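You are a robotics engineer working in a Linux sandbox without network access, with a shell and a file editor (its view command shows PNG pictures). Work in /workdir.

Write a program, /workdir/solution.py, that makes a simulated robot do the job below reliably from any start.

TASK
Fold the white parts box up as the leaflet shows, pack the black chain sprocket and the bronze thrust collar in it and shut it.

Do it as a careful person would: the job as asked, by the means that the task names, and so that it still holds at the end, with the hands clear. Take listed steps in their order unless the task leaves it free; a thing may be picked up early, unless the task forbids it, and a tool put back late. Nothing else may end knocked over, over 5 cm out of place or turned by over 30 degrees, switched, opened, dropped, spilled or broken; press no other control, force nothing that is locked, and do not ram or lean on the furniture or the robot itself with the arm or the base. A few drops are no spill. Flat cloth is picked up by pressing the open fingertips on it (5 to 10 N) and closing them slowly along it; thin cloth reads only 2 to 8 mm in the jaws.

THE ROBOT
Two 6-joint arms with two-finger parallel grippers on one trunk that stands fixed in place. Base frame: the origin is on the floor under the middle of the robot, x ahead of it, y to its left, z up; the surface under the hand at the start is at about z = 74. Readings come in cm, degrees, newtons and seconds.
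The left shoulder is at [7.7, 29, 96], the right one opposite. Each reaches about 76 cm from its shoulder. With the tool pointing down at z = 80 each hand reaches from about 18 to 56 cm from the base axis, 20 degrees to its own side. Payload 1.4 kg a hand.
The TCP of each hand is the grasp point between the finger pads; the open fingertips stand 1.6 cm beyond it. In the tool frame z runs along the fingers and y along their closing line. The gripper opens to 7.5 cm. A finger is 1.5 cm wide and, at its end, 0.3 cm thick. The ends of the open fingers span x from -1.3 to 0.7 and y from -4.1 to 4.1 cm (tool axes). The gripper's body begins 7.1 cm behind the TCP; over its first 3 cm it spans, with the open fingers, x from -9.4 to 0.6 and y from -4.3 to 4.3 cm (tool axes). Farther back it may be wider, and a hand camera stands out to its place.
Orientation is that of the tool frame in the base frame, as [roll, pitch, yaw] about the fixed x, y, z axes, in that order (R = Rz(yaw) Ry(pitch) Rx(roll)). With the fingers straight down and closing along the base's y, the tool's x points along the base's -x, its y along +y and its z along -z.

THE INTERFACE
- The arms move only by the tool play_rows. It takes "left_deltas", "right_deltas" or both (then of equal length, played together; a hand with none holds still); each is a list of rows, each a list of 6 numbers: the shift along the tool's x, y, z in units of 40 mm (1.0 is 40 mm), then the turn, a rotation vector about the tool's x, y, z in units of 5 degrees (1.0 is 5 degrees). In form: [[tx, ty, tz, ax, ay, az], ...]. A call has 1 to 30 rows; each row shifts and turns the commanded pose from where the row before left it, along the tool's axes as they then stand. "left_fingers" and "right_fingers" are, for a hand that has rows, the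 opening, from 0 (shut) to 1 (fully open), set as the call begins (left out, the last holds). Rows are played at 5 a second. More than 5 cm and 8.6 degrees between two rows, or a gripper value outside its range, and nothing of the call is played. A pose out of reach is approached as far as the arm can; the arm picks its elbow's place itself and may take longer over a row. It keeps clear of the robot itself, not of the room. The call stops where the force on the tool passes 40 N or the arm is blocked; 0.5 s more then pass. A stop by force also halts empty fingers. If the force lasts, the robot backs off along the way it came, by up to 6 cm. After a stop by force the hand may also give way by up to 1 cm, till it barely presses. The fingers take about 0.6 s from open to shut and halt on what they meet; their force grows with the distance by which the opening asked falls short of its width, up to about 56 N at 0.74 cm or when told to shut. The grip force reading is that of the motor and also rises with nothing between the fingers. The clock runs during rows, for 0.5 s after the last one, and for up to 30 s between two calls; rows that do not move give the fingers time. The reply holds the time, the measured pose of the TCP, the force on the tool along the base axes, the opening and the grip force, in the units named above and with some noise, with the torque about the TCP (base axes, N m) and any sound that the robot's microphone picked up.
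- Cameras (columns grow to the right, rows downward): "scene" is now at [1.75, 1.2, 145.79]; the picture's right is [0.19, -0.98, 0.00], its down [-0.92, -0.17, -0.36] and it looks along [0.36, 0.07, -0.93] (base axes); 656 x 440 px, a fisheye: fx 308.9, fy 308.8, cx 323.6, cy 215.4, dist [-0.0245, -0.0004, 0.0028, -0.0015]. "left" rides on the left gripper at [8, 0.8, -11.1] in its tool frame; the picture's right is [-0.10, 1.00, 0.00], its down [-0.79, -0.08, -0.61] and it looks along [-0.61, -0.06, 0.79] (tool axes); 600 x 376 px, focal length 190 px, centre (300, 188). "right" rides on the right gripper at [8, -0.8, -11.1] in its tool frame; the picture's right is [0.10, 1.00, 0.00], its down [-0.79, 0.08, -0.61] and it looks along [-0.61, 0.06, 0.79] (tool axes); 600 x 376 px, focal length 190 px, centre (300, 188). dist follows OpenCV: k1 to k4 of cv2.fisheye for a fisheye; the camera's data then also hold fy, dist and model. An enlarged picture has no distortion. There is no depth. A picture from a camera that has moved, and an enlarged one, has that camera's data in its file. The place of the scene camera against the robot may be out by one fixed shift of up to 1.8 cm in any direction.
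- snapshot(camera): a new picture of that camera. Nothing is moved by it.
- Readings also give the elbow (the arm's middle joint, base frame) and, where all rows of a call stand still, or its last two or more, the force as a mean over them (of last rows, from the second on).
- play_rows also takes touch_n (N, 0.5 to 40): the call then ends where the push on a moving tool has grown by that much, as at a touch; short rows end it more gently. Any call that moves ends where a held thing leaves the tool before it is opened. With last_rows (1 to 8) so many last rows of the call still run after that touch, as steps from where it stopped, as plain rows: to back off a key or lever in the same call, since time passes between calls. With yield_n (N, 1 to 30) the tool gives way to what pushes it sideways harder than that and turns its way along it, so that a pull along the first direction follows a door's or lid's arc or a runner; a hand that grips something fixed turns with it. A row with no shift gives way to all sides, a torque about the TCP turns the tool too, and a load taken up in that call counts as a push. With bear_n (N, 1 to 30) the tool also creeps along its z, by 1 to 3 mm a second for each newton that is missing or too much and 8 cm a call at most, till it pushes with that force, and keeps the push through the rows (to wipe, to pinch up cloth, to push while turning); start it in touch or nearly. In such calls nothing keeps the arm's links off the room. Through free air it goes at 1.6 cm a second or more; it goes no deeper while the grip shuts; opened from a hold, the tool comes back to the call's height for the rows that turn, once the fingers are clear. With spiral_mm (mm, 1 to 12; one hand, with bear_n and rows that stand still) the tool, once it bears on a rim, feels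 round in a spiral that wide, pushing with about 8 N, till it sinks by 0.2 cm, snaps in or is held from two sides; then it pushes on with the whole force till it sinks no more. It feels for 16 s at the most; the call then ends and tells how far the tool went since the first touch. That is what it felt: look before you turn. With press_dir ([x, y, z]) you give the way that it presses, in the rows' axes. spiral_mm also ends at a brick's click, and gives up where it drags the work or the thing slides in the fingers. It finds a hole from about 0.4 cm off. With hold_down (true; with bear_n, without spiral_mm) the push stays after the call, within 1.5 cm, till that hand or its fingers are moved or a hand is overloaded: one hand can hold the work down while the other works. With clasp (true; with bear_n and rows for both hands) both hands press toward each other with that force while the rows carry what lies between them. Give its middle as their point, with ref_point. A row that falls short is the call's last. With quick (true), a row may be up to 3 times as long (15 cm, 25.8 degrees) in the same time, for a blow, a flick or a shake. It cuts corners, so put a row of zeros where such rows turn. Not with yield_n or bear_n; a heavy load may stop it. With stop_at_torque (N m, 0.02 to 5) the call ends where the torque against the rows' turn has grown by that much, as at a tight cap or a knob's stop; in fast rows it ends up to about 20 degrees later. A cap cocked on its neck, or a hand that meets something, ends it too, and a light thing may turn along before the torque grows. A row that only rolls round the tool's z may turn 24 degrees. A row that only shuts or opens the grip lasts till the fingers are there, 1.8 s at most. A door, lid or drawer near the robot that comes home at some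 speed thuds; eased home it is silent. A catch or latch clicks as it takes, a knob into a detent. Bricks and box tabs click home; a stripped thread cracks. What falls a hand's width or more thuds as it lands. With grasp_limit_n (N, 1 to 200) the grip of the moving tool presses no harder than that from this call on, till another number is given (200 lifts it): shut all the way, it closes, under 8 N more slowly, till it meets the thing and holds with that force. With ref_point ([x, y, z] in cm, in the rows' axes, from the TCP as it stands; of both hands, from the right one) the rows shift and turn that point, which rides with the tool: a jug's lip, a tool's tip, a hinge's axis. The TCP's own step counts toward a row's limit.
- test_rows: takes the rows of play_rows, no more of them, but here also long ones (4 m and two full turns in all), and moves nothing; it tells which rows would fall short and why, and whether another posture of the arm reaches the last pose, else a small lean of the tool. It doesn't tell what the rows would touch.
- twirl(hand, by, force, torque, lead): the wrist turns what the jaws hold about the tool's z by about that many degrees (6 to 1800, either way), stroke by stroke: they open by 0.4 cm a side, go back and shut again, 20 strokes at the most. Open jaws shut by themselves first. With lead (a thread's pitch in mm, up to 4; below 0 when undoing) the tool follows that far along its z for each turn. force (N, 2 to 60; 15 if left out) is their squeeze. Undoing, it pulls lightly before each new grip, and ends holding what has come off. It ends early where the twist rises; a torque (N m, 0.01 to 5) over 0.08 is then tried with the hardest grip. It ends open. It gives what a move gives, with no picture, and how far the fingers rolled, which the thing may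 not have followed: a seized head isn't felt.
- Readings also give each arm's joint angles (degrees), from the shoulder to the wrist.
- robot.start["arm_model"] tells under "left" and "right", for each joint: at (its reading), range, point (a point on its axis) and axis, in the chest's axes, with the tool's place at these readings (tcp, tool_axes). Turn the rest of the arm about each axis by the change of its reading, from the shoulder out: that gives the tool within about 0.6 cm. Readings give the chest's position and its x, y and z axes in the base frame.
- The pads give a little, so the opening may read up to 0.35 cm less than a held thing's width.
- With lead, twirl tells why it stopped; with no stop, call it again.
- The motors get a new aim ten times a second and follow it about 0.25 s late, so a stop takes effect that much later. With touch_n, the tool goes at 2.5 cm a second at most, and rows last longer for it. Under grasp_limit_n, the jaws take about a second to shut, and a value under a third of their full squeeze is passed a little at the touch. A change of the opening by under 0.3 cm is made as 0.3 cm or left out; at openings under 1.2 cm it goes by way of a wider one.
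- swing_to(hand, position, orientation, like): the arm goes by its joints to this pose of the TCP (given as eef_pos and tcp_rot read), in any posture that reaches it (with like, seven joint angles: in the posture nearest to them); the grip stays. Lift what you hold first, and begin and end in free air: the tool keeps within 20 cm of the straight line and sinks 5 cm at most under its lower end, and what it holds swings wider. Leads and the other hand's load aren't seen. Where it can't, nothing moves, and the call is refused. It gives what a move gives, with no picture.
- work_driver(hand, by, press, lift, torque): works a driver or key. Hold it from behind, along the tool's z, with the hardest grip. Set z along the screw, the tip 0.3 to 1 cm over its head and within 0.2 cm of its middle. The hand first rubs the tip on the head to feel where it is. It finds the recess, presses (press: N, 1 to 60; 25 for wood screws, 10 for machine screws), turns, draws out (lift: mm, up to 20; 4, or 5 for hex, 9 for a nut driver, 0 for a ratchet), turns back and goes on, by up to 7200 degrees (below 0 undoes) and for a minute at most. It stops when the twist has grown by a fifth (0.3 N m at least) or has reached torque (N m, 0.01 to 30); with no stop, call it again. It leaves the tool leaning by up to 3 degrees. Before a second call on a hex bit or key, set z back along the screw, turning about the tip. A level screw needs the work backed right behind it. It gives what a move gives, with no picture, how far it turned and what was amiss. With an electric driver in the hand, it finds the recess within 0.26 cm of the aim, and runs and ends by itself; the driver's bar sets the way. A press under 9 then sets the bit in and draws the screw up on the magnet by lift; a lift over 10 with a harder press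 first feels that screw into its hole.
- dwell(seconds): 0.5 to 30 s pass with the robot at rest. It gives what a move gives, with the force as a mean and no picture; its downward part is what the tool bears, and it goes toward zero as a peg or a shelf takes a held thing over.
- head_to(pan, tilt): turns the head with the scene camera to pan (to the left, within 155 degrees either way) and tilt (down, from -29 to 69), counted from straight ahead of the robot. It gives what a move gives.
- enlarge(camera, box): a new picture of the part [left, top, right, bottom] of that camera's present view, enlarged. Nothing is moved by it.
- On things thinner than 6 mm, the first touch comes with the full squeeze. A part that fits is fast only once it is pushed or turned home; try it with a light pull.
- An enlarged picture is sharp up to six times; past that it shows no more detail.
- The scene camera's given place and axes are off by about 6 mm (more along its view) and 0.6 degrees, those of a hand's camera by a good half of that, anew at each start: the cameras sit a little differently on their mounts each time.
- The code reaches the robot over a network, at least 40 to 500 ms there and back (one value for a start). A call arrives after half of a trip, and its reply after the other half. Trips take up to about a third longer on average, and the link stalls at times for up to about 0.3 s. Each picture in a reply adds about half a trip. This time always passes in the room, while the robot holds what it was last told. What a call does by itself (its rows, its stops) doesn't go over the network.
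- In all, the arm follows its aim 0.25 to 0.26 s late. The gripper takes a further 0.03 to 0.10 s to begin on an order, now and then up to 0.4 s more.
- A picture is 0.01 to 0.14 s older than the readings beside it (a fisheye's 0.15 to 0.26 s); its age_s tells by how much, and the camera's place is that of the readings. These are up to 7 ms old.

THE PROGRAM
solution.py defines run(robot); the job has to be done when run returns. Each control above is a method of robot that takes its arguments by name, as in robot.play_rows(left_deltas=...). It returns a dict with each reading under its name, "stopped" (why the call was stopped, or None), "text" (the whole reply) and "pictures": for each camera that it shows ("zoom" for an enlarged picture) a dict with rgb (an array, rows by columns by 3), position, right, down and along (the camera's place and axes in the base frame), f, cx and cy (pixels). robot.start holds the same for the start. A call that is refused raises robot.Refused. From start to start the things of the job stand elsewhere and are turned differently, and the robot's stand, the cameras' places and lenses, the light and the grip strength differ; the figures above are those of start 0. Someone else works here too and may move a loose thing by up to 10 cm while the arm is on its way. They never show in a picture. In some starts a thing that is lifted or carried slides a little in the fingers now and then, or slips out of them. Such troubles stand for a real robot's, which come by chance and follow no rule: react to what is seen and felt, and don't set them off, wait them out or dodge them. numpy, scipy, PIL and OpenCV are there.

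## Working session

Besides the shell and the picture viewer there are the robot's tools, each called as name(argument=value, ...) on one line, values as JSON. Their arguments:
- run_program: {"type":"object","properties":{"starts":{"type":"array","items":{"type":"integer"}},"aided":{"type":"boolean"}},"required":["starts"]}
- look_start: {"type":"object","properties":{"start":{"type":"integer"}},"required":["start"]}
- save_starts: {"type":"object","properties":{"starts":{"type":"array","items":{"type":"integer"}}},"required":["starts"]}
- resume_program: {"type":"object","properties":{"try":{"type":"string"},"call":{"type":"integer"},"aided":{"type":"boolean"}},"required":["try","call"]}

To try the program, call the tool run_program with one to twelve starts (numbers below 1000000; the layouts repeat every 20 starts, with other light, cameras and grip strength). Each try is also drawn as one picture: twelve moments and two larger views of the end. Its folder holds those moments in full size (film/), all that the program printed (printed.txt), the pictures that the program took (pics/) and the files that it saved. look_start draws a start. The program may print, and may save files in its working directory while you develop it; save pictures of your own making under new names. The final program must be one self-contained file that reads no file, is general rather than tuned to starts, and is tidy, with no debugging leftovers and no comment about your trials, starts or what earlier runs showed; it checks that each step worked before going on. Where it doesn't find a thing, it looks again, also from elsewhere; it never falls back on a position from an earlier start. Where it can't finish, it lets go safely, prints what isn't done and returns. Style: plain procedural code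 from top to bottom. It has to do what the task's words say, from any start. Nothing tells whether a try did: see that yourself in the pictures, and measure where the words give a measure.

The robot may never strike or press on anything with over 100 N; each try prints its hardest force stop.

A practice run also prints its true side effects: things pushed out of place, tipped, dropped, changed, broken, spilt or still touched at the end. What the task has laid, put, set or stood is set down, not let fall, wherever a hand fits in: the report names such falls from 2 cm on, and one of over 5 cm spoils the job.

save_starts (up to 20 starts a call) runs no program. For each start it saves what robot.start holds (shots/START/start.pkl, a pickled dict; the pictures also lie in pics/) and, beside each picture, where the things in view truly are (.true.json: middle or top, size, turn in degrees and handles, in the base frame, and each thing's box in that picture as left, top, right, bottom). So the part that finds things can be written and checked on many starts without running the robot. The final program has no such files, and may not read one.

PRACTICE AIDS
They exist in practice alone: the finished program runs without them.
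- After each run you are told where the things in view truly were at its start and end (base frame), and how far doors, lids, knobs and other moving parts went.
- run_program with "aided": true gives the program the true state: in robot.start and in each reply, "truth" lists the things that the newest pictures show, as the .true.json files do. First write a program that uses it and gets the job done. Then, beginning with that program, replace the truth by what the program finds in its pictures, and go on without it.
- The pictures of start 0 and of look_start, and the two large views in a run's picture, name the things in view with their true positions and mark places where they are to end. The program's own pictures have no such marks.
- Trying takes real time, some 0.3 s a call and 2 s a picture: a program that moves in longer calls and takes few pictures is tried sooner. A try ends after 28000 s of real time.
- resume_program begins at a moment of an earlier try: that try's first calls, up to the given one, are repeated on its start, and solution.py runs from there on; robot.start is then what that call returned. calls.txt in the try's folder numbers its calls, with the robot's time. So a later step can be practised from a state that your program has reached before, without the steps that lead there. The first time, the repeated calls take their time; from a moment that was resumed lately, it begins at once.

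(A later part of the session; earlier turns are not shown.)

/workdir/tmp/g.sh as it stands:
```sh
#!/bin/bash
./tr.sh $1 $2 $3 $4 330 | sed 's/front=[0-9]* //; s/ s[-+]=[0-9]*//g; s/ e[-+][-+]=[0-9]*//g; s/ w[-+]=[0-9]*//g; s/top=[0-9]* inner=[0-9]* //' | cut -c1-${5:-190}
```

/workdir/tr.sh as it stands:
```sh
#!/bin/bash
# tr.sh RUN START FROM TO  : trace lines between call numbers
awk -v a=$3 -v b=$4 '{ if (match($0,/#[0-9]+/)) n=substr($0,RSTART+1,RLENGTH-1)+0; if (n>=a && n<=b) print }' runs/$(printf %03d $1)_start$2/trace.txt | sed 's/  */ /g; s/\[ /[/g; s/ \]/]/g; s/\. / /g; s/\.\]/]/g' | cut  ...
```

```bash
cd /workdir && ./tr.sh 49 0 287 343 200 | sed 's/ s[-+]=[0-9]*//g; s/ B\[.*//' 
```

```text
== 596 #287 CHECKPOINT 7 inner=22 e-+=85 e++=82
#288 travel:9 r [0 -15 10] d [0.2 0.6 0.1] F [-2 -0 1] op 7.49 g 0 inner=22 e--=85 e-+=85 e+-=86 e++=82
 look 38 #289 r ok=True 221/0.93 dpose [0.7 0.1] -0.2 {} 0.2s inner=22 e--=85 e-+=85 e+-=86 e++=82
#290 travel:9 l [-9.5 4.4 7.4] d [0.3 -0.1 0.2] F [3 -0 -0] op 3.96 g 0 inner=22 e--=85 e-+=85 e+-=86 e++=82
#291 roll_front:9 l [-8.5 2.8 3.5] d [0.1 0 -0.2] F [2 2 2] op 3.96 g 0 inner=22 e--=85 e-+=85 e+-=86 e++=82
#292 roll_front:10 l [-8.5 2.8 3.5] d [0.2 -0 -0.2] F [0 2 7] op 0.22 g 56 inner=22 e--=85 e-+=85 e+-=86 e++=82
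 look 39 #293 r ok=True 180/0.95 dpose [0.7 0.2] -0.1 {} 0.2s inner=22 e--=85 e-+=85 e+-=86 e++=82
#294 roll_front:14 r [1.2 -22.1 5.2] d [-0.2 -0.4 -0.2] F [-1 0 2] op 0.00 g 38 inner=22 e--=85 e-+=85 e+-=86 e++=82
#295 roll_front:15 r [1.2 -18.1 0.2] d [0.1 0 -0] F [-3 -1 3] op 0.00 g 38 inner=22 e--=85 e-+=85 e+-=86 e++=82
#296 roll_front:17 r [1.2 -9 9] d [-0.2 -0.7 -0.3] F [-4 -4 1] op 0.00 g 39 front=64 top=8 inner=36 e--=85 e-+=85 e+-=86 e++=82
#297 roll_front:19 r [1.2 -10 8.2] d [-0 -0.4 -0.2] F [-0 -1 2] op 2.48 g 0 front=67 top=6 inner=33 e--=85 e-+=85 e+-=86 e++=82
#298 roll_front:19 r [1.2 -10.9 7.4] d [-0.1 -0.4 -0.2] F [1 -0 2] op 5.00 g 0 front=68 top=6 inner=32 e--=85 e-+=85 e+-=86 e++=82
#299 roll_front:20 l [-7.6 2.8 3.6] d [0.2 -0.2 -0.2] F [-4 -2 5] op 0.22 g 56 front=68 top=6 inner=32 e--=89 e-+=85 e+-=86 e++=82
#300 roll_front:25 r [1.2 -7.4 7] d [-0.3 -0.5 -0.1] F [-5 -6 2] op 5.00 g 0 front=90 top=7 inner=33 e--=90 e-+=85 e+-=91 e++=82
#301 roll_front:25 r [1.2 -6.4 5.7] d [-0.2 -0.6 -0] F [-4 -6 5] op 5.58 g 0 front=90 top=16 inner=52 e--=90 e-+=85 e+-=92 e++=82
#302 roll_front:25 r [1.2 -6.3 4.3] d [-0.2 -0.5 0.3] F [-4 -6 8] op 5.98 g 0 front=91 top=31 inner=61 e--=91 e-+=85 e+-=94 e++=82
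#303 roll_front:25 r [1.2 -6.4 3.4] d [-0.1 0.1 0.8] F [-4 -5 8] op 5.62 g 1 front=91 top=25 inner=78 e--=94 e-+=85 e+-=93 e++=82
#304 roll_front:25 r [1.2 -6.4 3] d [-0 0.9 0.8] F [-4 -3 7] op 4.57 g 1 front=90 top=22 inner=93 e--=90 e-+=85 e+-=92 e++=82
#305 roll_front:25 r [1.2 -6.1 3] d [-0 0.3 0.6] F [-4 -5 8] op 3.82 g 17 front=89 top=22 inner=104 e--=90 e-+=85 e+-=89 e++=82
#306 roll_front:25 r [1.2 -6.3 2.5] d [0 0.3 1] F [-3 -5 13] op 3.20 g 24 front=89 top=26 inner=110 e--=90 e-+=85 e+-=90 e++=82
#307 roll_front:25 r [1.2 -6.8 1.9] d [-0 0.3 1.2] F [-2 -5 18] op 2.20 g 22 front=90 top=37 inner=116 e--=90 e-+=85 e+-=90 e++=82
#308 roll_front:27 r [1.2 -7.3 1.6] d [0.1 0.2 1.2] F [-1 -5 19] op 0.83 g 52 front=91 top=56 inner=123 e--=90 e-+=85 e+-=90 e++=82
#309 roll_front:30 r [1.2 -7.3 2] d [0.2 0.4 -1.3] F [2 -2 -4] op 1.37 g 4 front=90 top=52 inner=122 e--=90 e-+=85 e+-=90 e++=82
#310 roll_front:31 r [1.2 -7.3 4] d [-0 -0.1 -2.7] F [1 -1 -11] op 1.37 g 4 front=90 top=52 inner=122 e--=90 e-+=85 e+-=90 e++=82
#311 roll_front:32 r [1.2 -7.3 4] d [0.1 -0.2 -2.5] F [3 -1 -3] op 1.04 g 7 front=90 top=56 inner=122 e--=90 e-+=85 e+-=90 e++=82
#312 roll_front:33 r [1.2 -7.3 3.5] d [0.1 0.2 -2.6] F [1 -0 10] op 0.86 g 25 front=90 top=58 inner=121 e--=90 e-+=85 e+-=90 e++=82
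#313 roll_front:34 r [1.2 -7.3 1.8] d [0 0.2 -1] F [2 -1 21] op 0.86 g 25 front=90 top=59 inner=120 e--=90 e-+=85 e+-=90 e++=82
#314 roll_front:27 r [1.2 -7.3 1.6] d [0.1 0.3 -0.7] F [-1 -3 15] op 0.86 g 26 front=90 top=60 inner=120 e--=90 e-+=85 e+-=90 e++=82
#315 roll_front:30 r [1.2 -7.3 2] d [0.2 0.4 -1.4] F [2 -2 -6] op 1.51 g 2 front=90 top=55 inner=118 e--=90 e-+=85 e+-=90 e++=82
#316 roll_front:31 r [1.2 -7.3 4] d [0.1 0.3 -1.8] F [0 -1 -7] op 1.51 g 3 front=90 top=52 inner=119 e--=90 e-+=85 e+-=90 e++=82
#317 roll_front:32 r [1.2 -7.3 4] d [0.1 0.1 -1.8] F [-0 -3 -1] op 0.97 g 9 front=90 top=56 inner=121 e--=90 e-+=85 e+-=90 e++=82
#318 roll_front:33 r [1.2 -7.3 3.5] d [0.1 0.3 -2] F [-1 -4 11] op 0.94 g 7 front=90 top=59 inner=120 e--=90 e-+=85 e+-=90 e++=82
#319 roll_front:34 r [1.2 -7.3 1.8] d [0.1 0.3 -1.4] F [-1 -3 19] op 0.86 g 33 front=90 top=60 inner=120 e--=90 e-+=85 e+-=90 e++=82
#320 roll_front:27 r [1.2 -7.3 1.6] d [0.2 0.3 -1.1] F [1 -3 15] op 0.86 g 34 front=90 top=60 inner=120 e--=90 e-+=85 e+-=90 e++=82
#321 roll_front:30 r [1.2 -7.3 2] d [0.2 0.5 -1.4] F [2 1 -5] op 1.51 g 2 front=90 top=54 inner=118 e--=90 e-+=85 e+-=90 e++=82
#322 roll_front:31 r [1.2 -7.3 4] d [0 0.4 -1.9] F [0 -1 -7] op 1.51 g 2 front=90 top=52 inner=119 e--=90 e-+=85 e+-=90 e++=82
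#323 roll_front:32 r [1.2 -7.3 4] d [0.1 0.1 -1.7] F [1 -1 -2] op 0.90 g 12 front=90 top=58 inner=121 e--=90 e-+=85 e+-=90 e++=82
#324 roll_front:33 r [1.2 -7.3 3.5] d [0.1 0.4 -1.5] F [1 -2 15] op 0.90 g 11 front=90 top=60 inner=120 e--=90 e-+=85 e+-=90 e++=82
#325 roll_front:34 r [1.2 -7.3 1.8] d [0 0.4 -0.5] F [0 -2 21] op 0.94 g 14 front=90 top=61 inner=119 e--=90 e-+=85 e+-=90 e++=82
#326 roll_front:27 r [1.2 -7.3 1.6] d [0.2 0.4 -0.3] F [-2 -5 17] op 0.83 g 56 front=90 top=61 inner=119 e--=90 e-+=85 e+-=90 e++=82
#327 roll_front:30 r [1.2 -7.3 2] d [0.4 0.6 -1.3] F [1 -2 -0] op 1.58 g 3 front=90 top=53 inner=119 e--=90 e-+=85 e+-=90 e++=82
#328 roll_front:31 r [1.2 -7.3 4] d [0.1 0.2 -2.2] F [1 -1 -7] op 1.33 g 4 front=90 top=53 inner=121 e--=90 e-+=85 e+-=90 e++=82
#329 roll_front:32 r [1.2 -7.3 4] d [0.2 0.1 -2] F [0 -3 -3] op 0.86 g 20 front=90 top=58 inner=121 e--=90 e-+=85 e+-=90 e++=82
#330 roll_front:33 r [1.2 -7.3 3.5] d [0.2 0.4 -1.8] F [-0 -1 14] op 0.86 g 20 front=90 top=59 inner=120 e--=90 e-+=85 e+-=90 e++=82
#331 roll_front:34 r [1.2 -7.3 1.8] d [0.2 0.4 -0.2] F [2 -0 24] op 0.86 g 20 front=90 top=60 inner=119 e--=90 e-+=85 e+-=90 e++=82
#332 roll_front:27 r [1.2 -7.3 1.6] d [0.3 0.4 0] F [0 -4 18] op 0.86 g 20 front=90 top=60 inner=119 e--=90 e-+=85 e+-=90 e++=82
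#333 roll_front:30 r [1.2 -7.3 2] d [0.4 0.6 -1.2] F [0 -1 -6] op 1.51 g 1 front=90 top=55 inner=118 e--=90 e-+=85 e+-=90 e++=82
#334 roll_front:31 r [1.2 -7.3 4] d [0.2 0.4 -1.7] F [0 -1 -6] op 1.51 g 2 front=90 top=52 inner=119 e--=90 e-+=85 e+-=90 e++=82
#335 roll_front:32 r [1.2 -7.3 4] d [0.2 0.3 -1.6] F [-0 -3 -7] op 0.97 g 9 front=90 top=56 inner=121 e--=90 e-+=85 e+-=90 e++=82
#336 roll_front:33 r [1.2 -7.3 3.5] d [0.2 0.4 -1.7] F [-0 -3 14] op 0.94 g 8 front=90 top=59 inner=120 e--=90 e-+=85 e+-=90 e++=82
#337 roll_front:34 r [1.2 -7.3 1.8] d [0.2 0.4 -1.3] F [2 -0 18] op 0.94 g 7 front=90 top=60 inner=119 e--=90 e-+=85 e+-=90 e++=82
#338 roll_front:35 r [1.2 -7.3 1.5] d [0.3 0.3 -1] F [2 1 2] op 0.94 g 7 front=90 top=60 inner=119 e--=90 e-+=85 e+-=90 e++=82
#339 roll_front:36 r [1.2 -7.3 1.5] d [0.2 0.2 -1] F [1 2 1] op 3.02 g 0 front=90 top=54 inner=116 e--=90 e-+=85 e+-=90 e++=82
#340 roll_front:37 r [1.2 -7.3 8.5] d [-0.2 -0.1 -0.5] F [0 -1 -3] op 3.02 g 0 front=52 top=34 inner=72 e--=88 e-+=85 e+-=86 e++=82
#341 roll_front:38 l [-7.6 2.8 3.6] d [0.2 0.2 -0.1] F [5 1 -2] op 2.52 g 0 front=52 top=34 inner=72 e--=85 e-+=85 e+-=86 e++=82
#342 roll_front:39 l [-7.6 4.4 7.6] d [0.3 -0.2 0.2] F [1 -1 -2] op 2.52 g 0 front=52 top=34 inner=72 e--=85 e-+=85 e+-=86 e++=82
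#343 park:3 l [-9.1 32.5 23.9] d [0.1 -0.2 -0] F [-1 -1 -2] op 2.52 g 0 front=52 top=34 inner=72 e--=85 e-+=85 e+-=86 e++=82
PRINT #343 the tabs haven't clicked; trying again
```

```bash
cd /workdir; diff <(sed -n '/^ROLL_PATH/,$p' src_039/h_two.py) <(sed -n '/^ROLL_PATH/,$p' src/h_two.py) | head -150
```

```text
0a1,88
> ROLL_PATH = ((45, 3.3, -40, 5), (70, 3.3, -40, 5.6), (95, 3.3, -35, 6), (115, 3.4, -28, 5.6), (130, 3.5, -20, 4.6),
>              (135, 3.6, -16, 3.5), (150, 3.8, -8, 2.7), (165, 4.0, -2, 1.9))
> 
> 
> def behind(way, front, roll, radius=3.3, lean=-40, opening=0):
>     """The pose with the inner fingertip behind the inner wall, or under its end while that is low."""
>     lead = np.interp(roll, [0, 18, 45, 100], [0, 9, 9, 0])
>     edge = on_panel("inner", [-1.2 * way.side, -19.2, -HALF_CARD],
>                     {"front": front, "top": roll / 2 - lead, "inner": roll / 2 + lead})[0]
>     downward = -slope(way, max(front + roll, 103 + lean))
>     depth = min(np.interp(front + roll, [60, 110], [2, 5.36 - radius]), (edge[2] - 0.4) / max(-downward[2], 0.01))
>     return edge + depth * downward + slope(way, lean) * (opening / 2 + 0.25 * (front + roll < 140)), leaning(way, lean)
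> 
> 
> def astride(way, height):
>     """The pose with the fingers astride the rolled wall."""
>     return np.array([-1.2 * way.side, -7.33, height]), leaning(way, 0)
> 
> 
> def on_side(way, degrees, up=0):
>     """The pose with the other hand's fingers astride a side wall, leaning towards the lid."""
>     point = on_panel(("side", way.side), [way.side * (11.1 + up), 2.8 + 0.4 * up, 0], {("side", way.side): degrees})[0]
>     return point, spin(1, way.side * np.radians(90 - degrees)) @ pointing(90, 37, 90)
> 
> 
> def ways_to_roll():
>     ways = []
>     for arm, side in product(S.arms.values(), (-1, 1)):
>         way = SimpleNamespace(arm=arm, name="inner", heading=90 - 90 * side, out=np.array([0, -1.0, 0]), side=side)
>         way.ready = np.array([0, -15, 10]), leaning(way, -15)
>         poses = [way.ready, behind(way, 0, 18), behind(way, 45, 30)] + [behind(way, 90, *ROLL_PATH[k]) for k in (0, 4)]
>         holder = [on_side(way, 77, 4)] + [on_side(way, 77)] * 2 + [on_side(way, 91)] * 3 + [on_side(way, 91, 4)]
>         way.poses = [(arm, poses + [astride(way, 1.5), astride(way, 8.5)], 3.5), (other(arm), holder, 3)]
>         ways.append(way)
>     return ways
> 
> 
> def roll_front(ways):
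>     """Raises the front wall and rolls the inner wall down over the ears until its tabs click.
> 
>     The other hand holds a side wall upright, as a stop for the front wall.
>     """
>     way = arrive(ways)
>     arm, holder, side = way.arm, other(way.arm), angle(("side", way.side))
>     front, roll = angle("front"), angle("top") + angle("inner")
>     travel(holder, *on_side(way, side, 4), 4, alone=False)
>     move(holder, [on_side(way, side)])
>     move(holder, [on_side(way, side)], opening=0, rows=4, force=[0, 0, -6])
>     loosen(POSE, [0.5, 0.5, 0.02])
>     look(arm)
>     point, R = behind(way, front, roll)
>     move(arm, [(point + [0, -4, 5], R)], opening=0, rows=6)
>     move(arm, [(point + [0, -2.5, 0.3], R), (point, R)], speed=6)
>     states = [(x, roll + (x - front) / 5) for x in arc(front, 70, 12)]
>     move(arm, [behind(way, *state) for state in states], speed=5)
>     for opening in (2.5, 5):
>         move(arm, [behind(way, *states[-1], opening=opening)], opening=opening)
>     move(holder, [on_side(way, 91)], speed=2, rows=5)
>     S.heard, S.doubt = "", {"front": (0, 92), "inner": (0, 130)}
>     for state in ROLL_PATH:
>         if state[0] > roll:
>             press = np.interp(state[0], [45, 95, 135, 165], [0, 3, 5, 14])
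>             move(arm, [behind(way, 90, *state)], opening=state[3], speed=3, force=[0, 0, -press], grasp_limit_n=30)
>     for _ in range(5):
>         move(arm, [astride(way, 1.6)], opening=0, rows=6, force=[0, 4, -14])
>         if "click" in S.heard:
>             break
>         move(arm, [astride(way, 2)], opening=1.5, rows=3, force=[0, 3, 0])
>         move(arm, [astride(way, 4)])
>         move(arm, [astride(way, 4)], opening=0, rows=4, grasp_limit_n=10)
>         move(arm, [astride(way, 3.5)], speed=1, force=[0, 3, -18], rows=4)
>         move(arm, [astride(way, 1.8)], speed=1.5, force=[0, 3, -20], rows=4)
>     move(arm, [astride(way, 1.5)], force=[0, 0, 0], rows=2)
>     move(arm, [astride(way, 1.5)], opening=3, rows=3)
>     move(arm, [astride(way, 8.5)])
>     move(holder, [on_side(way, 90)], opening=2.5, force=[0, 0, 0], rows=3)
>     move(holder, [on_side(way, 90, 4)])
>     park(holder)
>     S.doubt = {("ear", way.side, 1): (45, 100)}
>     if "click" not in S.heard:
>         expect("front", 55)
>         S.x[[SLOT["top"], SLOT["inner"]]] = np.radians([48, 56])
>         S.doubt.update(front=(30, 92), inner=(30, 130))
>         raise Failed("the tabs haven't clicked")
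>     for name in (("side", -1), ("side", 1), ("ear", -1, -1), ("ear", 1, -1)):
>         S.x[SLOT[name]] = np.pi / 2
>     S.x[[SLOT["top"], SLOT["inner"]]] = np.radians([80, 100])
>     expect("front", 90)
```

```bash
cd /workdir && ls src_039 src_041; grep -l -i "click" runs/0*/trace.txt; for r in runs/037_* runs/038_* runs/039_* runs/040_*; do echo "--- $r"; grep -n -i -B4 -A2 "click" $r/trace.txt | sed 's/  */ /g; s/\[ /[/g; s/ \]/]/g; s/\. / /g; s/\.\]/]/g; s/ s[-+]=[0-9]*//g; s/ e[-+][-+]=[0-9]*//g; s/ B\[.*//' | cut -c1-150 | head -9; done
```

```text
src_039:
a_arm.py
b_box.py
c_motion.py
d_vision.py
e_plan.py
f_look.py
g_fold.py
h_two.py
k_pack.py
l_lid.py
m_steps.py
n_main.py

src_041:
a_arm.py
b_box.py
c_motion.py
d_vision.py
e_plan.py
f_look.py
g_fold.py
h_two.py
k_pack.py
l_lid.py
m_steps.py
n_main.py
runs/041_start18/trace.txt
runs/049_start0/trace.txt
runs/049_start1/trace.txt
runs/049_start14/trace.txt
runs/049_start18/trace.txt
runs/049_start3/trace.txt
runs/049_start4/trace.txt
runs/049_start6/trace.txt
runs/049_start8/trace.txt
--- runs/037_start0
--- runs/037_start18
--- runs/037_start3
--- runs/037_start6
--- runs/038_start0
--- runs/038_start18
--- runs/038_start3
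--- runs/039_start0
--- runs/039_start14
--- runs/039_start18
--- runs/039_start4
--- runs/039_start8
--- runs/040_start18
```

```bash
cd /workdir && grep -n -i "click" runs/041_start18/trace.txt | head; grep -h "roll_front" runs/041_start18/trace.txt | sed 's/  */ /g; s/\[ /[/g; s/ \]/]/g; s/\. / /g; s/\.\]/]/g; s/ s[-+]=[0-9]*//g; s/ e[-+][-+]=[0-9]*//g; s/ B\[.*//' | cut -c1-150; for s in 0 4 8 18; do echo -- $s; grep -h "roll_front" runs/039_start$s/trace.txt | tail -12| sed 's/  */ /g; s/\[ /[/g; s/ \]/]/g; s/\. / /g; s/\.\]/]/g; s/ s[-+]=[0-9]*//g; s/ e[-+][-+]=[0-9]*//g; s/ B\[.*//' | cut -c1-150; done; sed -n '/^def roll_front/,/^def [a-z_]*(.*):$/p' src_041/h_two.py
```

```text
34:  >> heard: click, click
#252 roll_front:9 r [8.4 3.1 3.1] d [-0.2 0.3 0] F [1 5 2] op 4.50 g 0 inner=18
#253 roll_front:10 r [8.4 3.1 3.1] d [-0.1 0.3 -0.1] F [2 4 8] op 0.21 g 54 inner=18
#255 roll_front:14 l [-1.2 -22.3 5.2] d [-0.1 0.2 -0.1] F [6 3 1] op 0.00 g 40 inner=18
#256 roll_front:15 l [-1.2 -18.3 0.2] d [-0.4 -0.4 -0] F [-3 -6 1] op 0.00 g 40 inner=18
#257 roll_front:17 l [-1.2 -9.5 7.9] d [-0.2 -0.2 -0.8] F [-4 -3 -1] op 0.00 g 40 front=71 top=6 inner=25
#258 roll_front:19 l [-1.2 -10.3 7.2] d [-0.5 -0.1 -0.5] F [4 1 1] op 2.19 g 0 front=72 top=5 inner=24
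#259 roll_front:19 l [-1.2 -11.1 6.5] d [-0.5 -0.2 -0.4] F [5 -0 1] op 4.39 g 0 front=72 top=5 inner=24
#260 roll_front:20 r [7.6 3.1 3.2] d [0.1 0.3 -0.1] F [4 2 6] op 0.21 g 55 front=71 top=5 inner=24
#261 roll_front:25 l [-1.2 -8.1 6.3] d [-0.3 -0.8 -0.5] F [-5 -6 -1] op 4.36 g 0 front=90 top=9 inner=25
#262 roll_front:25 l [-1.2 -7.1 5.9] d [-0.4 -1.6 -0.1] F [-3 -9 5] op 4.37 g 0 front=91 top=16 inner=33
#263 roll_front:25 l [-1.2 -6.6 5] d [-0.4 -1.8 0.8] F [1 -10 10] op 4.37 g 0 front=91 top=31 inner=37
#264 roll_front:25 l [-1.2 -6.5 4.1] d [-0.4 -1.9 2] F [2 -9 20] op 4.36 g 0 front=91 top=34 inner=45
#265 roll_front:25 l [-1.2 -6.8 3.5] d [-0.4 -1.6 2.8] F [3 -8 22] op 4.35 g 0 front=91 top=36 inner=54
#266 roll_front:25 l [-1.2 -6.3 3.5] d [-0.4 -1.4 2.9] F [3 -7 21] op 3.26 g 0 front=91 top=38 inner=54
#267 roll_front:25 l [-1.2 -6.5 2.6] d [-0.2 -0.7 3.4] F [-1 -2 30] op 2.62 g 0 front=91 top=42 inner=54
#268 roll_front:25 l [-1.2 -6.8 1.9] d [-0 -0.2 3.6] F [-1 -1 33] op 2.10 g 0 front=91 top=43 inner=62
#269 roll_front:25 l [-1.2 -7 -0.4] d [-0.3 0.5 3.2] F [1 -2 30] op 1.76 g 27 front=90 top=90 inner=73
#270 roll_front:27 l [-1.2 -7.3 1.4] d [-0.5 0.7 1.6] F [-0 -4 14] op 1.21 g 47 front=90 top=71 inner=102
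#271 roll_front:30 l [-1.2 -7.3 2] d [-0.8 0.8 0.6] F [-0 -1 -1] op 1.52 g 2 front=90 top=74 inner=96
#272 roll_front:31 l [-1.2 -7.3 4] d [-0.6 0.7 -1] F [-1 -0 -6] op 1.53 g 3 front=89 top=74 inner=95
#273 roll_front:32 l [-1.2 -7.3 4] d [-0.6 0.7 -0.9] F [-1 -2 -7] op 1.27 g 12 front=90 top=72 inner=100
#274 roll_front:33 l [-1.2 -7.3 3.5] d [-0.8 0.8 -0.7] F [0 0 18] op 1.30 g 13 front=90 top=72 inner=101
#275 roll_front:34 l [-1.2 -7.3 1.8] d [-0.8 0.6 -1.4] F [-0 -2 17] op 1.14 g 6 front=90 top=70 inner=108
#276 roll_front:27 l [-1.2 -7.3 1.4] d [-0.8 0.5 -0.9] F [1 -2 12] op 0.84 g 55 front=90 top=71 inner=109
#277 roll_front:30 l [-1.2 -7.3 2] d [-0.6 0.6 -0.5] F [1 -1 -2] op 1.54 g 0 front=90 top=72 inner=107
#278 roll_front:31 l [-1.2 -7.3 4] d [-0.7 0.6 -0.3] F [0 -1 -2] op 1.54 g 0 front=90 top=72 inner=107
#279 roll_front:32 l [-1.2 -7.3 4] d [-0.6 0.4 -0.3] F [-0 -2 -0] op 0.91 g 12 front=90 top=72 inner=108
#280 roll_front:33 l [-1.2 -7.3 3.5] d [-0.8 0.4 -1.2] F [-0 -1 16] op 0.96 g 13 front=90 top=80 inner=100
#281 roll_front:34 l [-1.2 -7.3 1.8] d [-0.9 0.4 -1.4] F [-0 -2 18] op 0.92 g 12 front=90 top=80 inner=100
#282 roll_front:27 l [-1.2 -7.3 1.4] d [-0.9 0.4 -0.9] F [-0 -2 12] op 0.84 g 55 front=90 top=80 inner=100
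#285 roll_front:36 l [-1.2 -7.3 1.5] d [-0.7 0.3 -1] F [-3 2 -2] op 0.84 g 55 front=90 top=80 inner=100
#286 roll_front:37 l [-1.2 -7.3 1.5] d [0.1 -0.1 -0.9] F [-3 1 -2] op 3.04 g 0 front=90 top=80 inner=99
#287 roll_front:38 l [-1.2 -7.3 8.5] d [-0.1 -0.1 -0.4] F [-1 1 -2] op 3.04 g 0 front=90 top=80 inner=99
#288 roll_front:39 r [7.6 3.1 3.2] d [-0.2 0.6 -0.3] F [-3 -3 -1] op 3.51 g 0 front=90 top=80 inner=99
#289 roll_front:40 r [7.6 6.2 7.1] d [-0.3 0 0.1] F [-1 -4 -2] op 3.51 g 0 front=90 top=80 inner=99
== 625 #292 roll_front front=90 top=80 inner=99
-- 0
#272 roll_front:7 r [-0.3 -21.1 1.6] d [0 0 0] F [-0 0 1] op 4.50 g 0 STOP inner=22
#290 roll_front:7 r [0.1 -20.9 1.3] d [0 0 0] F [0 -1 2] op 3.60 g 0 STOP inner=22
#308 roll_front:7 r [-0.1 -21.2 1.5] d [0 0 0] F [1 1 0] op 4.32 g 0 STOP inner=22
-- 4
#292 roll_front:7 r [-0 -19.7 0.2] d [0.1 -0.9 1.1] F [1 -5 9] op 3.58 g 0 inner=20
#293 roll_front:9 r [-0 -12.5 7.3] d [-0.1 -1.5 -0.8] F [-1 -4 -2] op 0.00 g 4 front=27 top=13 inner=44
#294 roll_front:9 r [-0 -10.9 7.5] d [-0 -0.9 -0.5] F [-1 -3 -0] op 1.50 g 0 front=56 top=8 inner=34
#295 roll_front:9 r [-0 -9.1 7] d [0.1 -0.8 -0.1] F [-6 -4 3] op 2.98 g 0 front=77 top=7 inner=32
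#296 roll_front:9 r [-0 -5.8 4.2] d [0.2 -1.4 1.4] F [-6 -9 9] op 4.58 g 0 front=94 top=22 inner=45
#299 roll_front:13 r [-0 -6 3.7] d [0.3 -0.8 2.1] F [-5 -9 9] op 4.29 g 0 front=95 top=24 inner=47
#300 roll_front:13 r [-0 -6.3 3.2] d [0.4 -0.3 2.9] F [-5 -8 11] op 3.49 g 0 front=95 top=26 inner=49
#301 roll_front:13 r [-0 -6.8 2.7] d [0.4 0.4 3.7] F [-5 -6 14] op 2.11 g 4 front=95 top=23 inner=55
#306 roll_front:16 r [-0 -7.3 2.5] d [0.4 1 4] F [-4 -4 14] op 0.00 g 42 front=94 top=25 inner=41
#307 roll_front:17 r [-0 -7.3 2.5] d [0.4 0.2 3.9] F [-5 -5 15] op 2.98 g 0 front=96 top=29 inner=41
#308 roll_front:18 r [-0 -7.3 8.5] d [-0.1 -0.3 -0.4] F [-0 -1 -2] op 3.01 g 0 front=60 top=13 inner=30
== 603 #309 roll_front front=60 top=13 inner=30
-- 8
#276 roll_front:7 r [-0 -19.6 0.2] d [0.2 -0.3 0.1] F [1 -0 2] op 0.00 g 20 inner=20
#277 roll_front:9 r [-0 -12.5 7.3] d [0.3 -1.2 -0.6] F [7 -4 -1] op 0.00 g 20 front=31 top=11 inner=40
#278 roll_front:9 r [-0 -10.9 7.5] d [0.3 -1 -0.5] F [6 -4 -1] op 1.49 g 0 front=55 top=8 inner=34
#279 roll_front:9 r [-0 -9.1 7] d [0.3 -0.7 -0.4] F [2 -2 1] op 2.98 g 0 front=77 top=6 inner=30
#280 roll_front:9 r [-0 -5.8 4.2] d [0.3 -1.2 1.4] F [-0 -4 6] op 4.60 g 1 front=96 top=16 inner=44
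#283 roll_front:13 r [-0 -6 3.7] d [0.3 -0.8 2] F [-1 -5 5] op 4.30 g 0 front=97 top=19 inner=45
#284 roll_front:13 r [-0 -6.3 3.2] d [0.3 -0.2 2.8] F [-3 -5 11] op 3.23 g 1 front=97 top=21 inner=46
#285 roll_front:13 r [-0 -6.8 2.7] d [0.3 0.8 3.5] F [-8 -4 11] op 2.04 g 1 front=97 top=23 inner=48
#290 roll_front:16 r [-0 -7.3 2.5] d [0.2 1.3 3.8] F [-6 -2 12] op 0.00 g 39 front=96 top=26 inner=39
#291 roll_front:17 r [-0 -7.3 2.5] d [0.3 0.3 3.7] F [-4 -3 13] op 3.00 g 0 front=98 top=28 inner=38
#292 roll_front:18 r [-0 -7.3 8.5] d [0 -0.3 0] F [-2 -2 -2] op 3.00 g 0 front=62 top=13 inner=27
== 694 #293 roll_front front=62 top=13 inner=27
-- 18
#255 roll_front:7 l [-0 -19.7 0.2] d [0.1 0.5 0] F [-0 -3 4] op 0.00 g 34 inner=18
#256 roll_front:9 l [-0 -12.5 7.3] d [-0.6 -0.5 -1] F [-5 -4 -3] op 0.00 g 34 front=47 top=8 inner=29
#257 roll_front:9 l [-0 -10.9 7.5] d [-0.4 -0.2 -0.7] F [-4 -4 -1] op 1.49 g 0 front=69 top=7 inner=27
#258 roll_front:9 l [-0 -9.1 7] d [-0.3 0.2 -0.4] F [-3 -4 -0] op 2.99 g 0 front=90 top=7 inner=27
#259 roll_front:9 l [-0 -5.8 4.2] d [-0.6 -0.9 1.2] F [1 -10 13] op 4.62 g 2 front=94 top=30 inner=47
#262 roll_front:13 l [-0 -6 3.7] d [-0.6 -0.6 1.8] F [2 -8 9] op 4.34 g 0 front=94 top=29 inner=53
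#263 roll_front:13 l [-0 -6.3 3.2] d [-0.6 -0.4 2.5] F [1 -8 13] op 3.63 g 16 front=94 top=20 inner=70
#264 roll_front:13 l [-0 -6.8 2.7] d [-0.6 0.2 3.2] F [4 -7 20] op 3.19 g 24 front=93 top=14 inner=78
#269 roll_front:16 l [-0 -7.3 2.5] d [-0.8 0.5 3.9] F [2 -4 24] op 0.00 g 42 front=92 top=31 inner=64
#270 roll_front:17 l [-0 -7.3 2.5] d [-0.7 0.9 3.9] F [2 -2 24] op 2.97 g 0 front=82 top=28 inner=71
#271 roll_front:18 l [-0 -7.3 8.5] d [-0.2 0.4 -0.4] F [0 -0 -1] op 3.00 g 0 front=73 top=18 inner=63
== 598 #272 roll_front front=73 top=18 inner=63
def roll_front(ways):
    """Raises the front wall and rolls the inner wall down over the ears until its tabs click.

    The other hand holds a side wall upright, as a stop for the front wall.
    """
    way = arrive(ways)
    arm, holder, side = way.arm, other(way.arm), angle(("side", way.side))
    front, roll = angle("front"), angle("top") + angle("inner")
    travel(holder, *on_side(way, side, 5), 4.5, alone=False)
    move(holder, [on_side(way, side)])
    move(holder, [on_side(way, side)], opening=0, rows=4, force=[0, 0, -6])
    loosen(POSE, [0.5, 0.5, 0.02])
    look(arm)
    point, R = behind(way, front, roll)
    move(arm, [(point + [0, -4, 5], R)], opening=0, rows=6)
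    move(arm, [(point + [0, -2.5, 0.3], R), (point, R)], speed=6)
    states = [(x, roll + (x - front) / 5) for x in arc(front, 70, 12)]
    move(arm, [behind(way, *state) for state in states], speed=5)
    for opening in (2.2, 4.4):
        move(arm, [behind(way, *states[-1], opening=opening)], opening=opening)
    move(holder, [on_side(way, 91)], speed=2, rows=5)
    S.heard = ""
    for state in ROLL_PATH:
        if state[0] > roll:
            press = np.interp(state[0], [45, 95, 135, 165], [0, 3, 4, 8])
            move(arm, [behind(way, 90, *state)], opening=state[3], speed=3, force=[0, 0, -press], grasp_limit_n=30)
    for _ in range(3):
        move(arm, [astride(way, 1.4)], opening=0, rows=6, force=[0, 4, -10])
        if "click" in S.heard:
            break
        move(arm, [astride(way, 2)], opening=1.5, rows=3, force=[0, 3, 0])
        move(arm, [astride(way, 4)])
        move(arm, [astride(way, 4)], opening=0, rows=4, grasp_limit_n=10)
        move(arm, [astride(way, 3.5)], speed=1, force=[0, 3, -18], rows=4)
        move(arm, [astride(way, 1.8)], speed=1.5, force=[0, 3, -20], rows=4)
    zoom()
    move(arm, [astride(way, 1.5)], force=[0, 0, 0], rows=2)
    move(arm, [astride(way, 1.5)], opening=3, rows=3)
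    move(arm, [astride(way, 8.5)])
    move(holder, [on_side(way, 90)], opening=3.5, force=[0, 0, 0], rows=3)
    move(holder, [on_side(way, 90, 5)])
    park(holder)
    zoom()
    for name in ("front", "top", "inner", ("side", -1), ("side", 1), ("ear", -1, -1), ("ear", 1, -1)):
        S.x[SLOT[name]] = np.pi / 2
    expect("front", 90)
```

```bash
cd /workdir && f() { sed 's/  */ /g; s/\[ /[/g; s/ \]/]/g; s/\. / /g; s/\.\]/]/g; s/ e[-+]+=[0-9]*//g; s/roll_front//; s/ B\[.*//' | cut -c1-170; }; grep -h "roll_front" runs/041_start18/trace.txt | sed -n 9,20p | f; for s in 1 3 4 8 18; do echo -- $s; grep -h "roll_front:2[57]" runs/049_start$s/trace.txt | head -9 | f; done
```

```text
#261 :25 l [-1.2 -8.1 6.3] d [-0.3 -0.8 -0.5] F [-5 -6 -1] op 4.36 g 0 front=90 top=9 inner=25 s-=78 e--=91 s+=91 e+-=90
#262 :25 l [-1.2 -7.1 5.9] d [-0.4 -1.6 -0.1] F [-3 -9 5] op 4.37 g 0 front=91 top=16 inner=33 s-=78 e--=93 s+=91 e+-=104
#263 :25 l [-1.2 -6.6 5] d [-0.4 -1.8 0.8] F [1 -10 10] op 4.37 g 0 front=91 top=31 inner=37 s-=78 e--=96 s+=91 e+-=112
#264 :25 l [-1.2 -6.5 4.1] d [-0.4 -1.9 2] F [2 -9 20] op 4.36 g 0 front=91 top=34 inner=45 s-=79 e--=96 s+=91 e+-=115
#265 :25 l [-1.2 -6.8 3.5] d [-0.4 -1.6 2.8] F [3 -8 22] op 4.35 g 0 front=91 top=36 inner=54 s-=80 e--=96 s+=91 e+-=115
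#266 :25 l [-1.2 -6.3 3.5] d [-0.4 -1.4 2.9] F [3 -7 21] op 3.26 g 0 front=91 top=38 inner=54 s-=81 e--=96 s+=91 e+-=109
#267 :25 l [-1.2 -6.5 2.6] d [-0.2 -0.7 3.4] F [-1 -2 30] op 2.62 g 0 front=91 top=42 inner=54 s-=82 e--=97 s+=91 e+-=106
#268 :25 l [-1.2 -6.8 1.9] d [-0 -0.2 3.6] F [-1 -1 33] op 2.10 g 0 front=91 top=43 inner=62 s-=83 e--=96 s+=91 e+-=104
#269 :25 l [-1.2 -7 -0.4] d [-0.3 0.5 3.2] F [1 -2 30] op 1.76 g 27 front=90 top=90 inner=73 s-=89 e--=90 s+=91 e+-=90
#270 :27 l [-1.2 -7.3 1.4] d [-0.5 0.7 1.6] F [-0 -4 14] op 1.21 g 47 front=90 top=71 inner=102 s-=89 e--=90 s+=91 e+-=90
#271 :30 l [-1.2 -7.3 2] d [-0.8 0.8 0.6] F [-0 -1 -1] op 1.52 g 2 front=90 top=74 inner=96 s-=88 e--=90 s+=91 e+-=90
#272 :31 l [-1.2 -7.3 4] d [-0.6 0.7 -1] F [-1 -0 -6] op 1.53 g 3 front=89 top=74 inner=95 s-=88 e--=90 s+=91 e+-=90
-- 1
#348 :25 r [1.2 -7.4 7] d [0.2 -0.6 0.4] F [-6 -4 1] op 4.99 g 0 front=90 top=7 inner=29 s-=92 e--=90 s+=80 e+-=90
#349 :25 r [1.2 -6.4 5.7] d [0.2 -0.5 0.8] F [-4 -4 4] op 5.59 g 0 front=90 top=15 inner=42 s-=92 e--=90 s+=80 e+-=92
#350 :25 r [1.2 -6.3 4.3] d [0.2 -0.1 0.5] F [-5 -3 4] op 6.01 g 1 front=90 top=21 inner=70 s-=92 e--=90 s+=80 e+-=92
#351 :25 r [1.2 -6.4 3.4] d [0.2 0.2 0.8] F [-6 -3 6] op 5.62 g 1 front=90 top=19 inner=85 s-=92 e--=90 s+=80 e+-=92
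#352 :25 r [1.2 -6.4 3] d [0.3 0.8 1.1] F [-6 -3 7] op 4.42 g 4 front=90 top=16 inner=96 s-=92 e--=90 s+=81 e+-=91
#353 :25 r [1.2 -6.1 3] d [0.3 0.2 1] F [-5 -5 8] op 3.70 g 15 front=90 top=16 inner=107 s-=92 e--=90 s+=82 e+-=90
#354 :25 r [1.2 -6.3 2.4] d [0.3 0.2 1.3] F [-6 -5 13] op 3.10 g 25 front=90 top=21 inner=112 s-=92 e--=90 s+=83 e+-=90
#355 :25 r [1.2 -6.8 1.9] d [0.3 0.4 1.7] F [-4 -5 19] op 2.62 g 25 front=90 top=28 inner=115 s-=92 e--=90 s+=84 e+-=90
#356 :27 r [1.2 -7.3 1.6] d [0.5 0.1 1.7] F [-4 -7 19] op 0.85 g 53 front=91 top=54 inner=124 s-=92 e--=90 s+=87 e+-=90
-- 3
#325 :25 r [1.2 -7.4 7] d [0.1 -0.7 -0.1] F [-5 -4 3] op 4.97 g 0 front=90 top=8 inner=30 s-=90 e--=90 s+=75 e+-=92
#326 :25 r [1.2 -6.4 5.7] d [0.3 -1.1 0.6] F [-6 -7 8] op 5.59 g 0 front=90 top=11 inner=46 s-=90 e--=90 s+=75 e+-=92
#327 :25 r [1.2 -6.3 4.3] d [0.3 -1 1.2] F [-4 -8 10] op 5.99 g 0 front=91 top=9 inner=65 s-=91 e--=98 s+=76 e+-=93
#328 :25 r [1.2 -6.4 3.4] d [0.5 -0.2 1.6] F [-5 -7 11] op 5.59 g 1 front=91 top=8 inner=83 s-=91 e--=96 s+=78 e+-=92
#329 :25 r [1.2 -6.4 3] d [0.5 0.3 2] F [-6 -7 12] op 4.64 g 1 front=91 top=9 inner=89 s-=91 e--=98 s+=79 e+-=92
#330 :25 r [1.2 -6.1 3] d [0.5 0.2 2] F [-5 -5 12] op 3.75 g 17 front=90 top=7 inner=98 s-=91 e--=91 s+=80 e+-=90
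#331 :25 r [1.2 -6.3 2.5] d [0.5 0.3 2.4] F [-4 -6 18] op 3.35 g 25 front=90 top=8 inner=106 s-=91 e--=90 s+=81 e+-=90
#332 :25 r [1.2 -6.8 1.9] d [0.4 0.6 2.6] F [-3 -4 24] op 3.05 g 27 front=90 top=12 inner=110 s-=91 e--=90 s+=82 e+-=90
#333 :27 r [1.2 -7.3 1.6] d [0.6 0.6 2.9] F [-3 -7 24] op 2.05 g 45 front=90 top=20 inner=118 s-=91 e--=90 s+=84 e+-=90
-- 4
#346 :25 r [1.2 -7.4 7] d [-0.1 -0.5 0] F [-4 -5 2] op 4.99 g 0 front=90 top=9 inner=29 s-=91 e--=90 s+=80 e+-=91
#347 :25 r [1.2 -6.4 5.7] d [-0.1 -0.5 0.2] F [-4 -5 6] op 5.60 g 0 front=90 top=20 inner=45 s-=91 e--=90 s+=80 e+-=92
#348 :25 r [1.2 -6.3 4.3] d [-0.1 -0.3 0.4] F [-4 -4 6] op 6.02 g 1 front=90 top=36 inner=53 s-=91 e--=90 s+=80 e+-=95
#349 :25 r [1.2 -6.4 3.4] d [-0 0.1 0.8] F [-5 -4 6] op 5.63 g 1 front=90 top=29 inner=74 s-=91 e--=90 s+=81 e+-=93
#350 :25 r [1.2 -6.5 3] d [0 0.8 0.9] F [-3 -3 7] op 4.58 g 1 front=90 top=27 inner=87 s-=91 e--=90 s+=82 e+-=92
#351 :25 r [1.2 -6.1 3] d [0.1 0.1 0.8] F [-2 -4 9] op 3.68 g 18 front=89 top=24 inner=102 s-=91 e--=90 s+=82 e+-=89
#352 :25 r [1.2 -6.3 2.5] d [0.1 0.1 1.1] F [-3 -5 15] op 3.10 g 23 front=89 top=27 inner=108 s-=91 e--=90 s+=84 e+-=90
#353 :25 r [1.2 -6.8 1.9] d [0 0.2 1.3] F [-3 -4 19] op 2.21 g 23 front=89 top=37 inner=115 s-=91 e--=90 s+=85 e+-=90
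#354 :27 r [1.2 -7.3 1.6] d [0.2 0.1 1.3] F [-1 -5 19] op 0.80 g 55 front=90 top=56 inner=123 s-=91 e--=90 s+=87 e+-=90
-- 8
#311 :25 r [1.2 -7.4 7] d [0.3 -0.7 0.4] F [0 -2 3] op 5.00 g 0 front=90 top=6 inner=28 s-=91 e--=90 s+=75 e+-=91
#312 :25 r [1.2 -6.4 5.7] d [0.3 -0.9 0.9] F [-2 -2 5] op 5.61 g 1 front=90 top=10 inner=40 s-=91 e--=90 s+=75 e+-=92
#313 :25 r [1.2 -6.3 4.3] d [0.3 -0.8 1.6] F [-6 -4 7] op 6.01 g 0 front=90 top=10 inner=56 s-=91 e--=90 s+=76 e+-=92
#314 :25 r [1.2 -6.4 3.4] d [0.2 -0.4 1.7] F [-6 -4 7] op 5.63 g 2 front=90 top=7 inner=79 s-=91 e--=90 s+=77 e+-=91
#315 :25 r [1.2 -6.5 3] d [0.2 0 2] F [-6 -4 9] op 4.58 g 1 front=90 top=9 inner=88 s-=91 e--=90 s+=79 e+-=91
#316 :25 r [1.2 -6.1 3] d [0.2 0 2] F [-6 -4 9] op 3.63 g 2 front=90 top=9 inner=95 s-=91 e--=90 s+=80 e+-=91
#317 :25 r [1.2 -6.3 2.5] d [0.2 0.1 2.2] F [-6 -4 15] op 3.19 g 26 front=90 top=8 inner=106 s-=91 e--=90 s+=81 e+-=90
#318 :25 r [1.2 -6.8 1.9] d [0.2 0.5 2.5] F [-5 -4 21] op 2.83 g 27 front=90 top=12 inner=111 s-=91 e--=90 s+=82 e+-=90
#319 :27 r [1.2 -7.3 1.6] d [0.4 0.4 2.7] F [2 -4 22] op 1.91 g 47 front=90 top=20 inner=119 s-=91 e--=90 s+=84 e+-=90
-- 18
#264 :25 l [-1.2 -7.4 7] d [-0.2 -0.4 -0.2] F [-4 -4 -1] op 4.98 g 0 front=90 top=10 inner=33 s-=74 e--=93 s+=90 e+-=90
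#265 :25 l [-1.2 -6.4 5.7] d [-0.3 -0.6 0.3] F [-0 -5 5] op 5.58 g 0 front=90 top=16 inner=48 s-=75 e--=96 s+=90 e+-=90
#266 :25 l [-1.2 -6.3 4.3] d [-0.3 -0.6 1.1] F [-2 -7 11] op 5.99 g 1 front=91 top=14 inner=62 s-=76 e--=98 s+=90 e+-=110
#267 :25 l [-1.2 -6.4 3.4] d [-0.4 -0.3 2] F [3 -7 12] op 5.60 g 1 front=91 top=14 inner=70 s-=77 e--=99 s+=90 e+-=113
#268 :25 l [-1.2 -6.4 3] d [-0.4 0 2.6] F [3 -6 14] op 4.63 g 0 front=91 top=12 inner=77 s-=78 e--=98 s+=90 e+-=112
#269 :25 l [-1.2 -6.1 3] d [-0.4 0.2 2.8] F [3 -4 15] op 3.66 g 1 front=91 top=12 inner=80 s-=78 e--=98 s+=91 e+-=112
#270 :25 l [-1.2 -6.3 2.4] d [-0.4 0.3 3.2] F [3 -4 28] op 3.27 g 26 front=91 top=2 inner=96 s-=80 e--=96 s+=91 e+-=114
#271 :25 l [-1.2 -6.8 1.9] d [-0.2 0.7 3.2] F [3 -3 31] op 2.99 g 26 front=91 top=2 inner=103 s-=81 e--=95 s+=91 e+-=110
#272 :27 l [-1.2 -7.3 1.6] d [-0.2 0.5 3.3] F [2 -6 32] op 1.52 g 55 front=90 top=9 inner=122 s-=84 e--=90 s+=91 e+-=90
```

```bash
cd /workdir && ls runs/049_start0 runs/049_start0/pics | head -40; ls pics start0/pics; ls runs/0*/pics | grep -i zoom | wc -l
```

```text
runs/049_start0:
calls.txt
ck_0.pkl
ck_1.pkl
ck_2.pkl
ck_3.pkl
ck_4.pkl
ck_5.pkl
ck_6.pkl
ck_7.pkl
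film
film.png
log.pkl
pics
printed.txt
scenes.pkl
solution.py
trace.txt

runs/049_start0/pics:
000_left.json
000_left.png
000_right.json
000_right.png
000_scene.json
000_scene.png
004_scene.json
004_scene.png
007_scene.json
007_scene.png
009_left.json
009_left.png
012_left.json
012_left.png
014_left.json
014_left.png
017_left.json
017_left.png
021_right.json
021_right.png
pics:

start0/pics:
000_left.json
000_left.png
000_right.json
000_right.png
000_scene.json
000_scene.png
242
```

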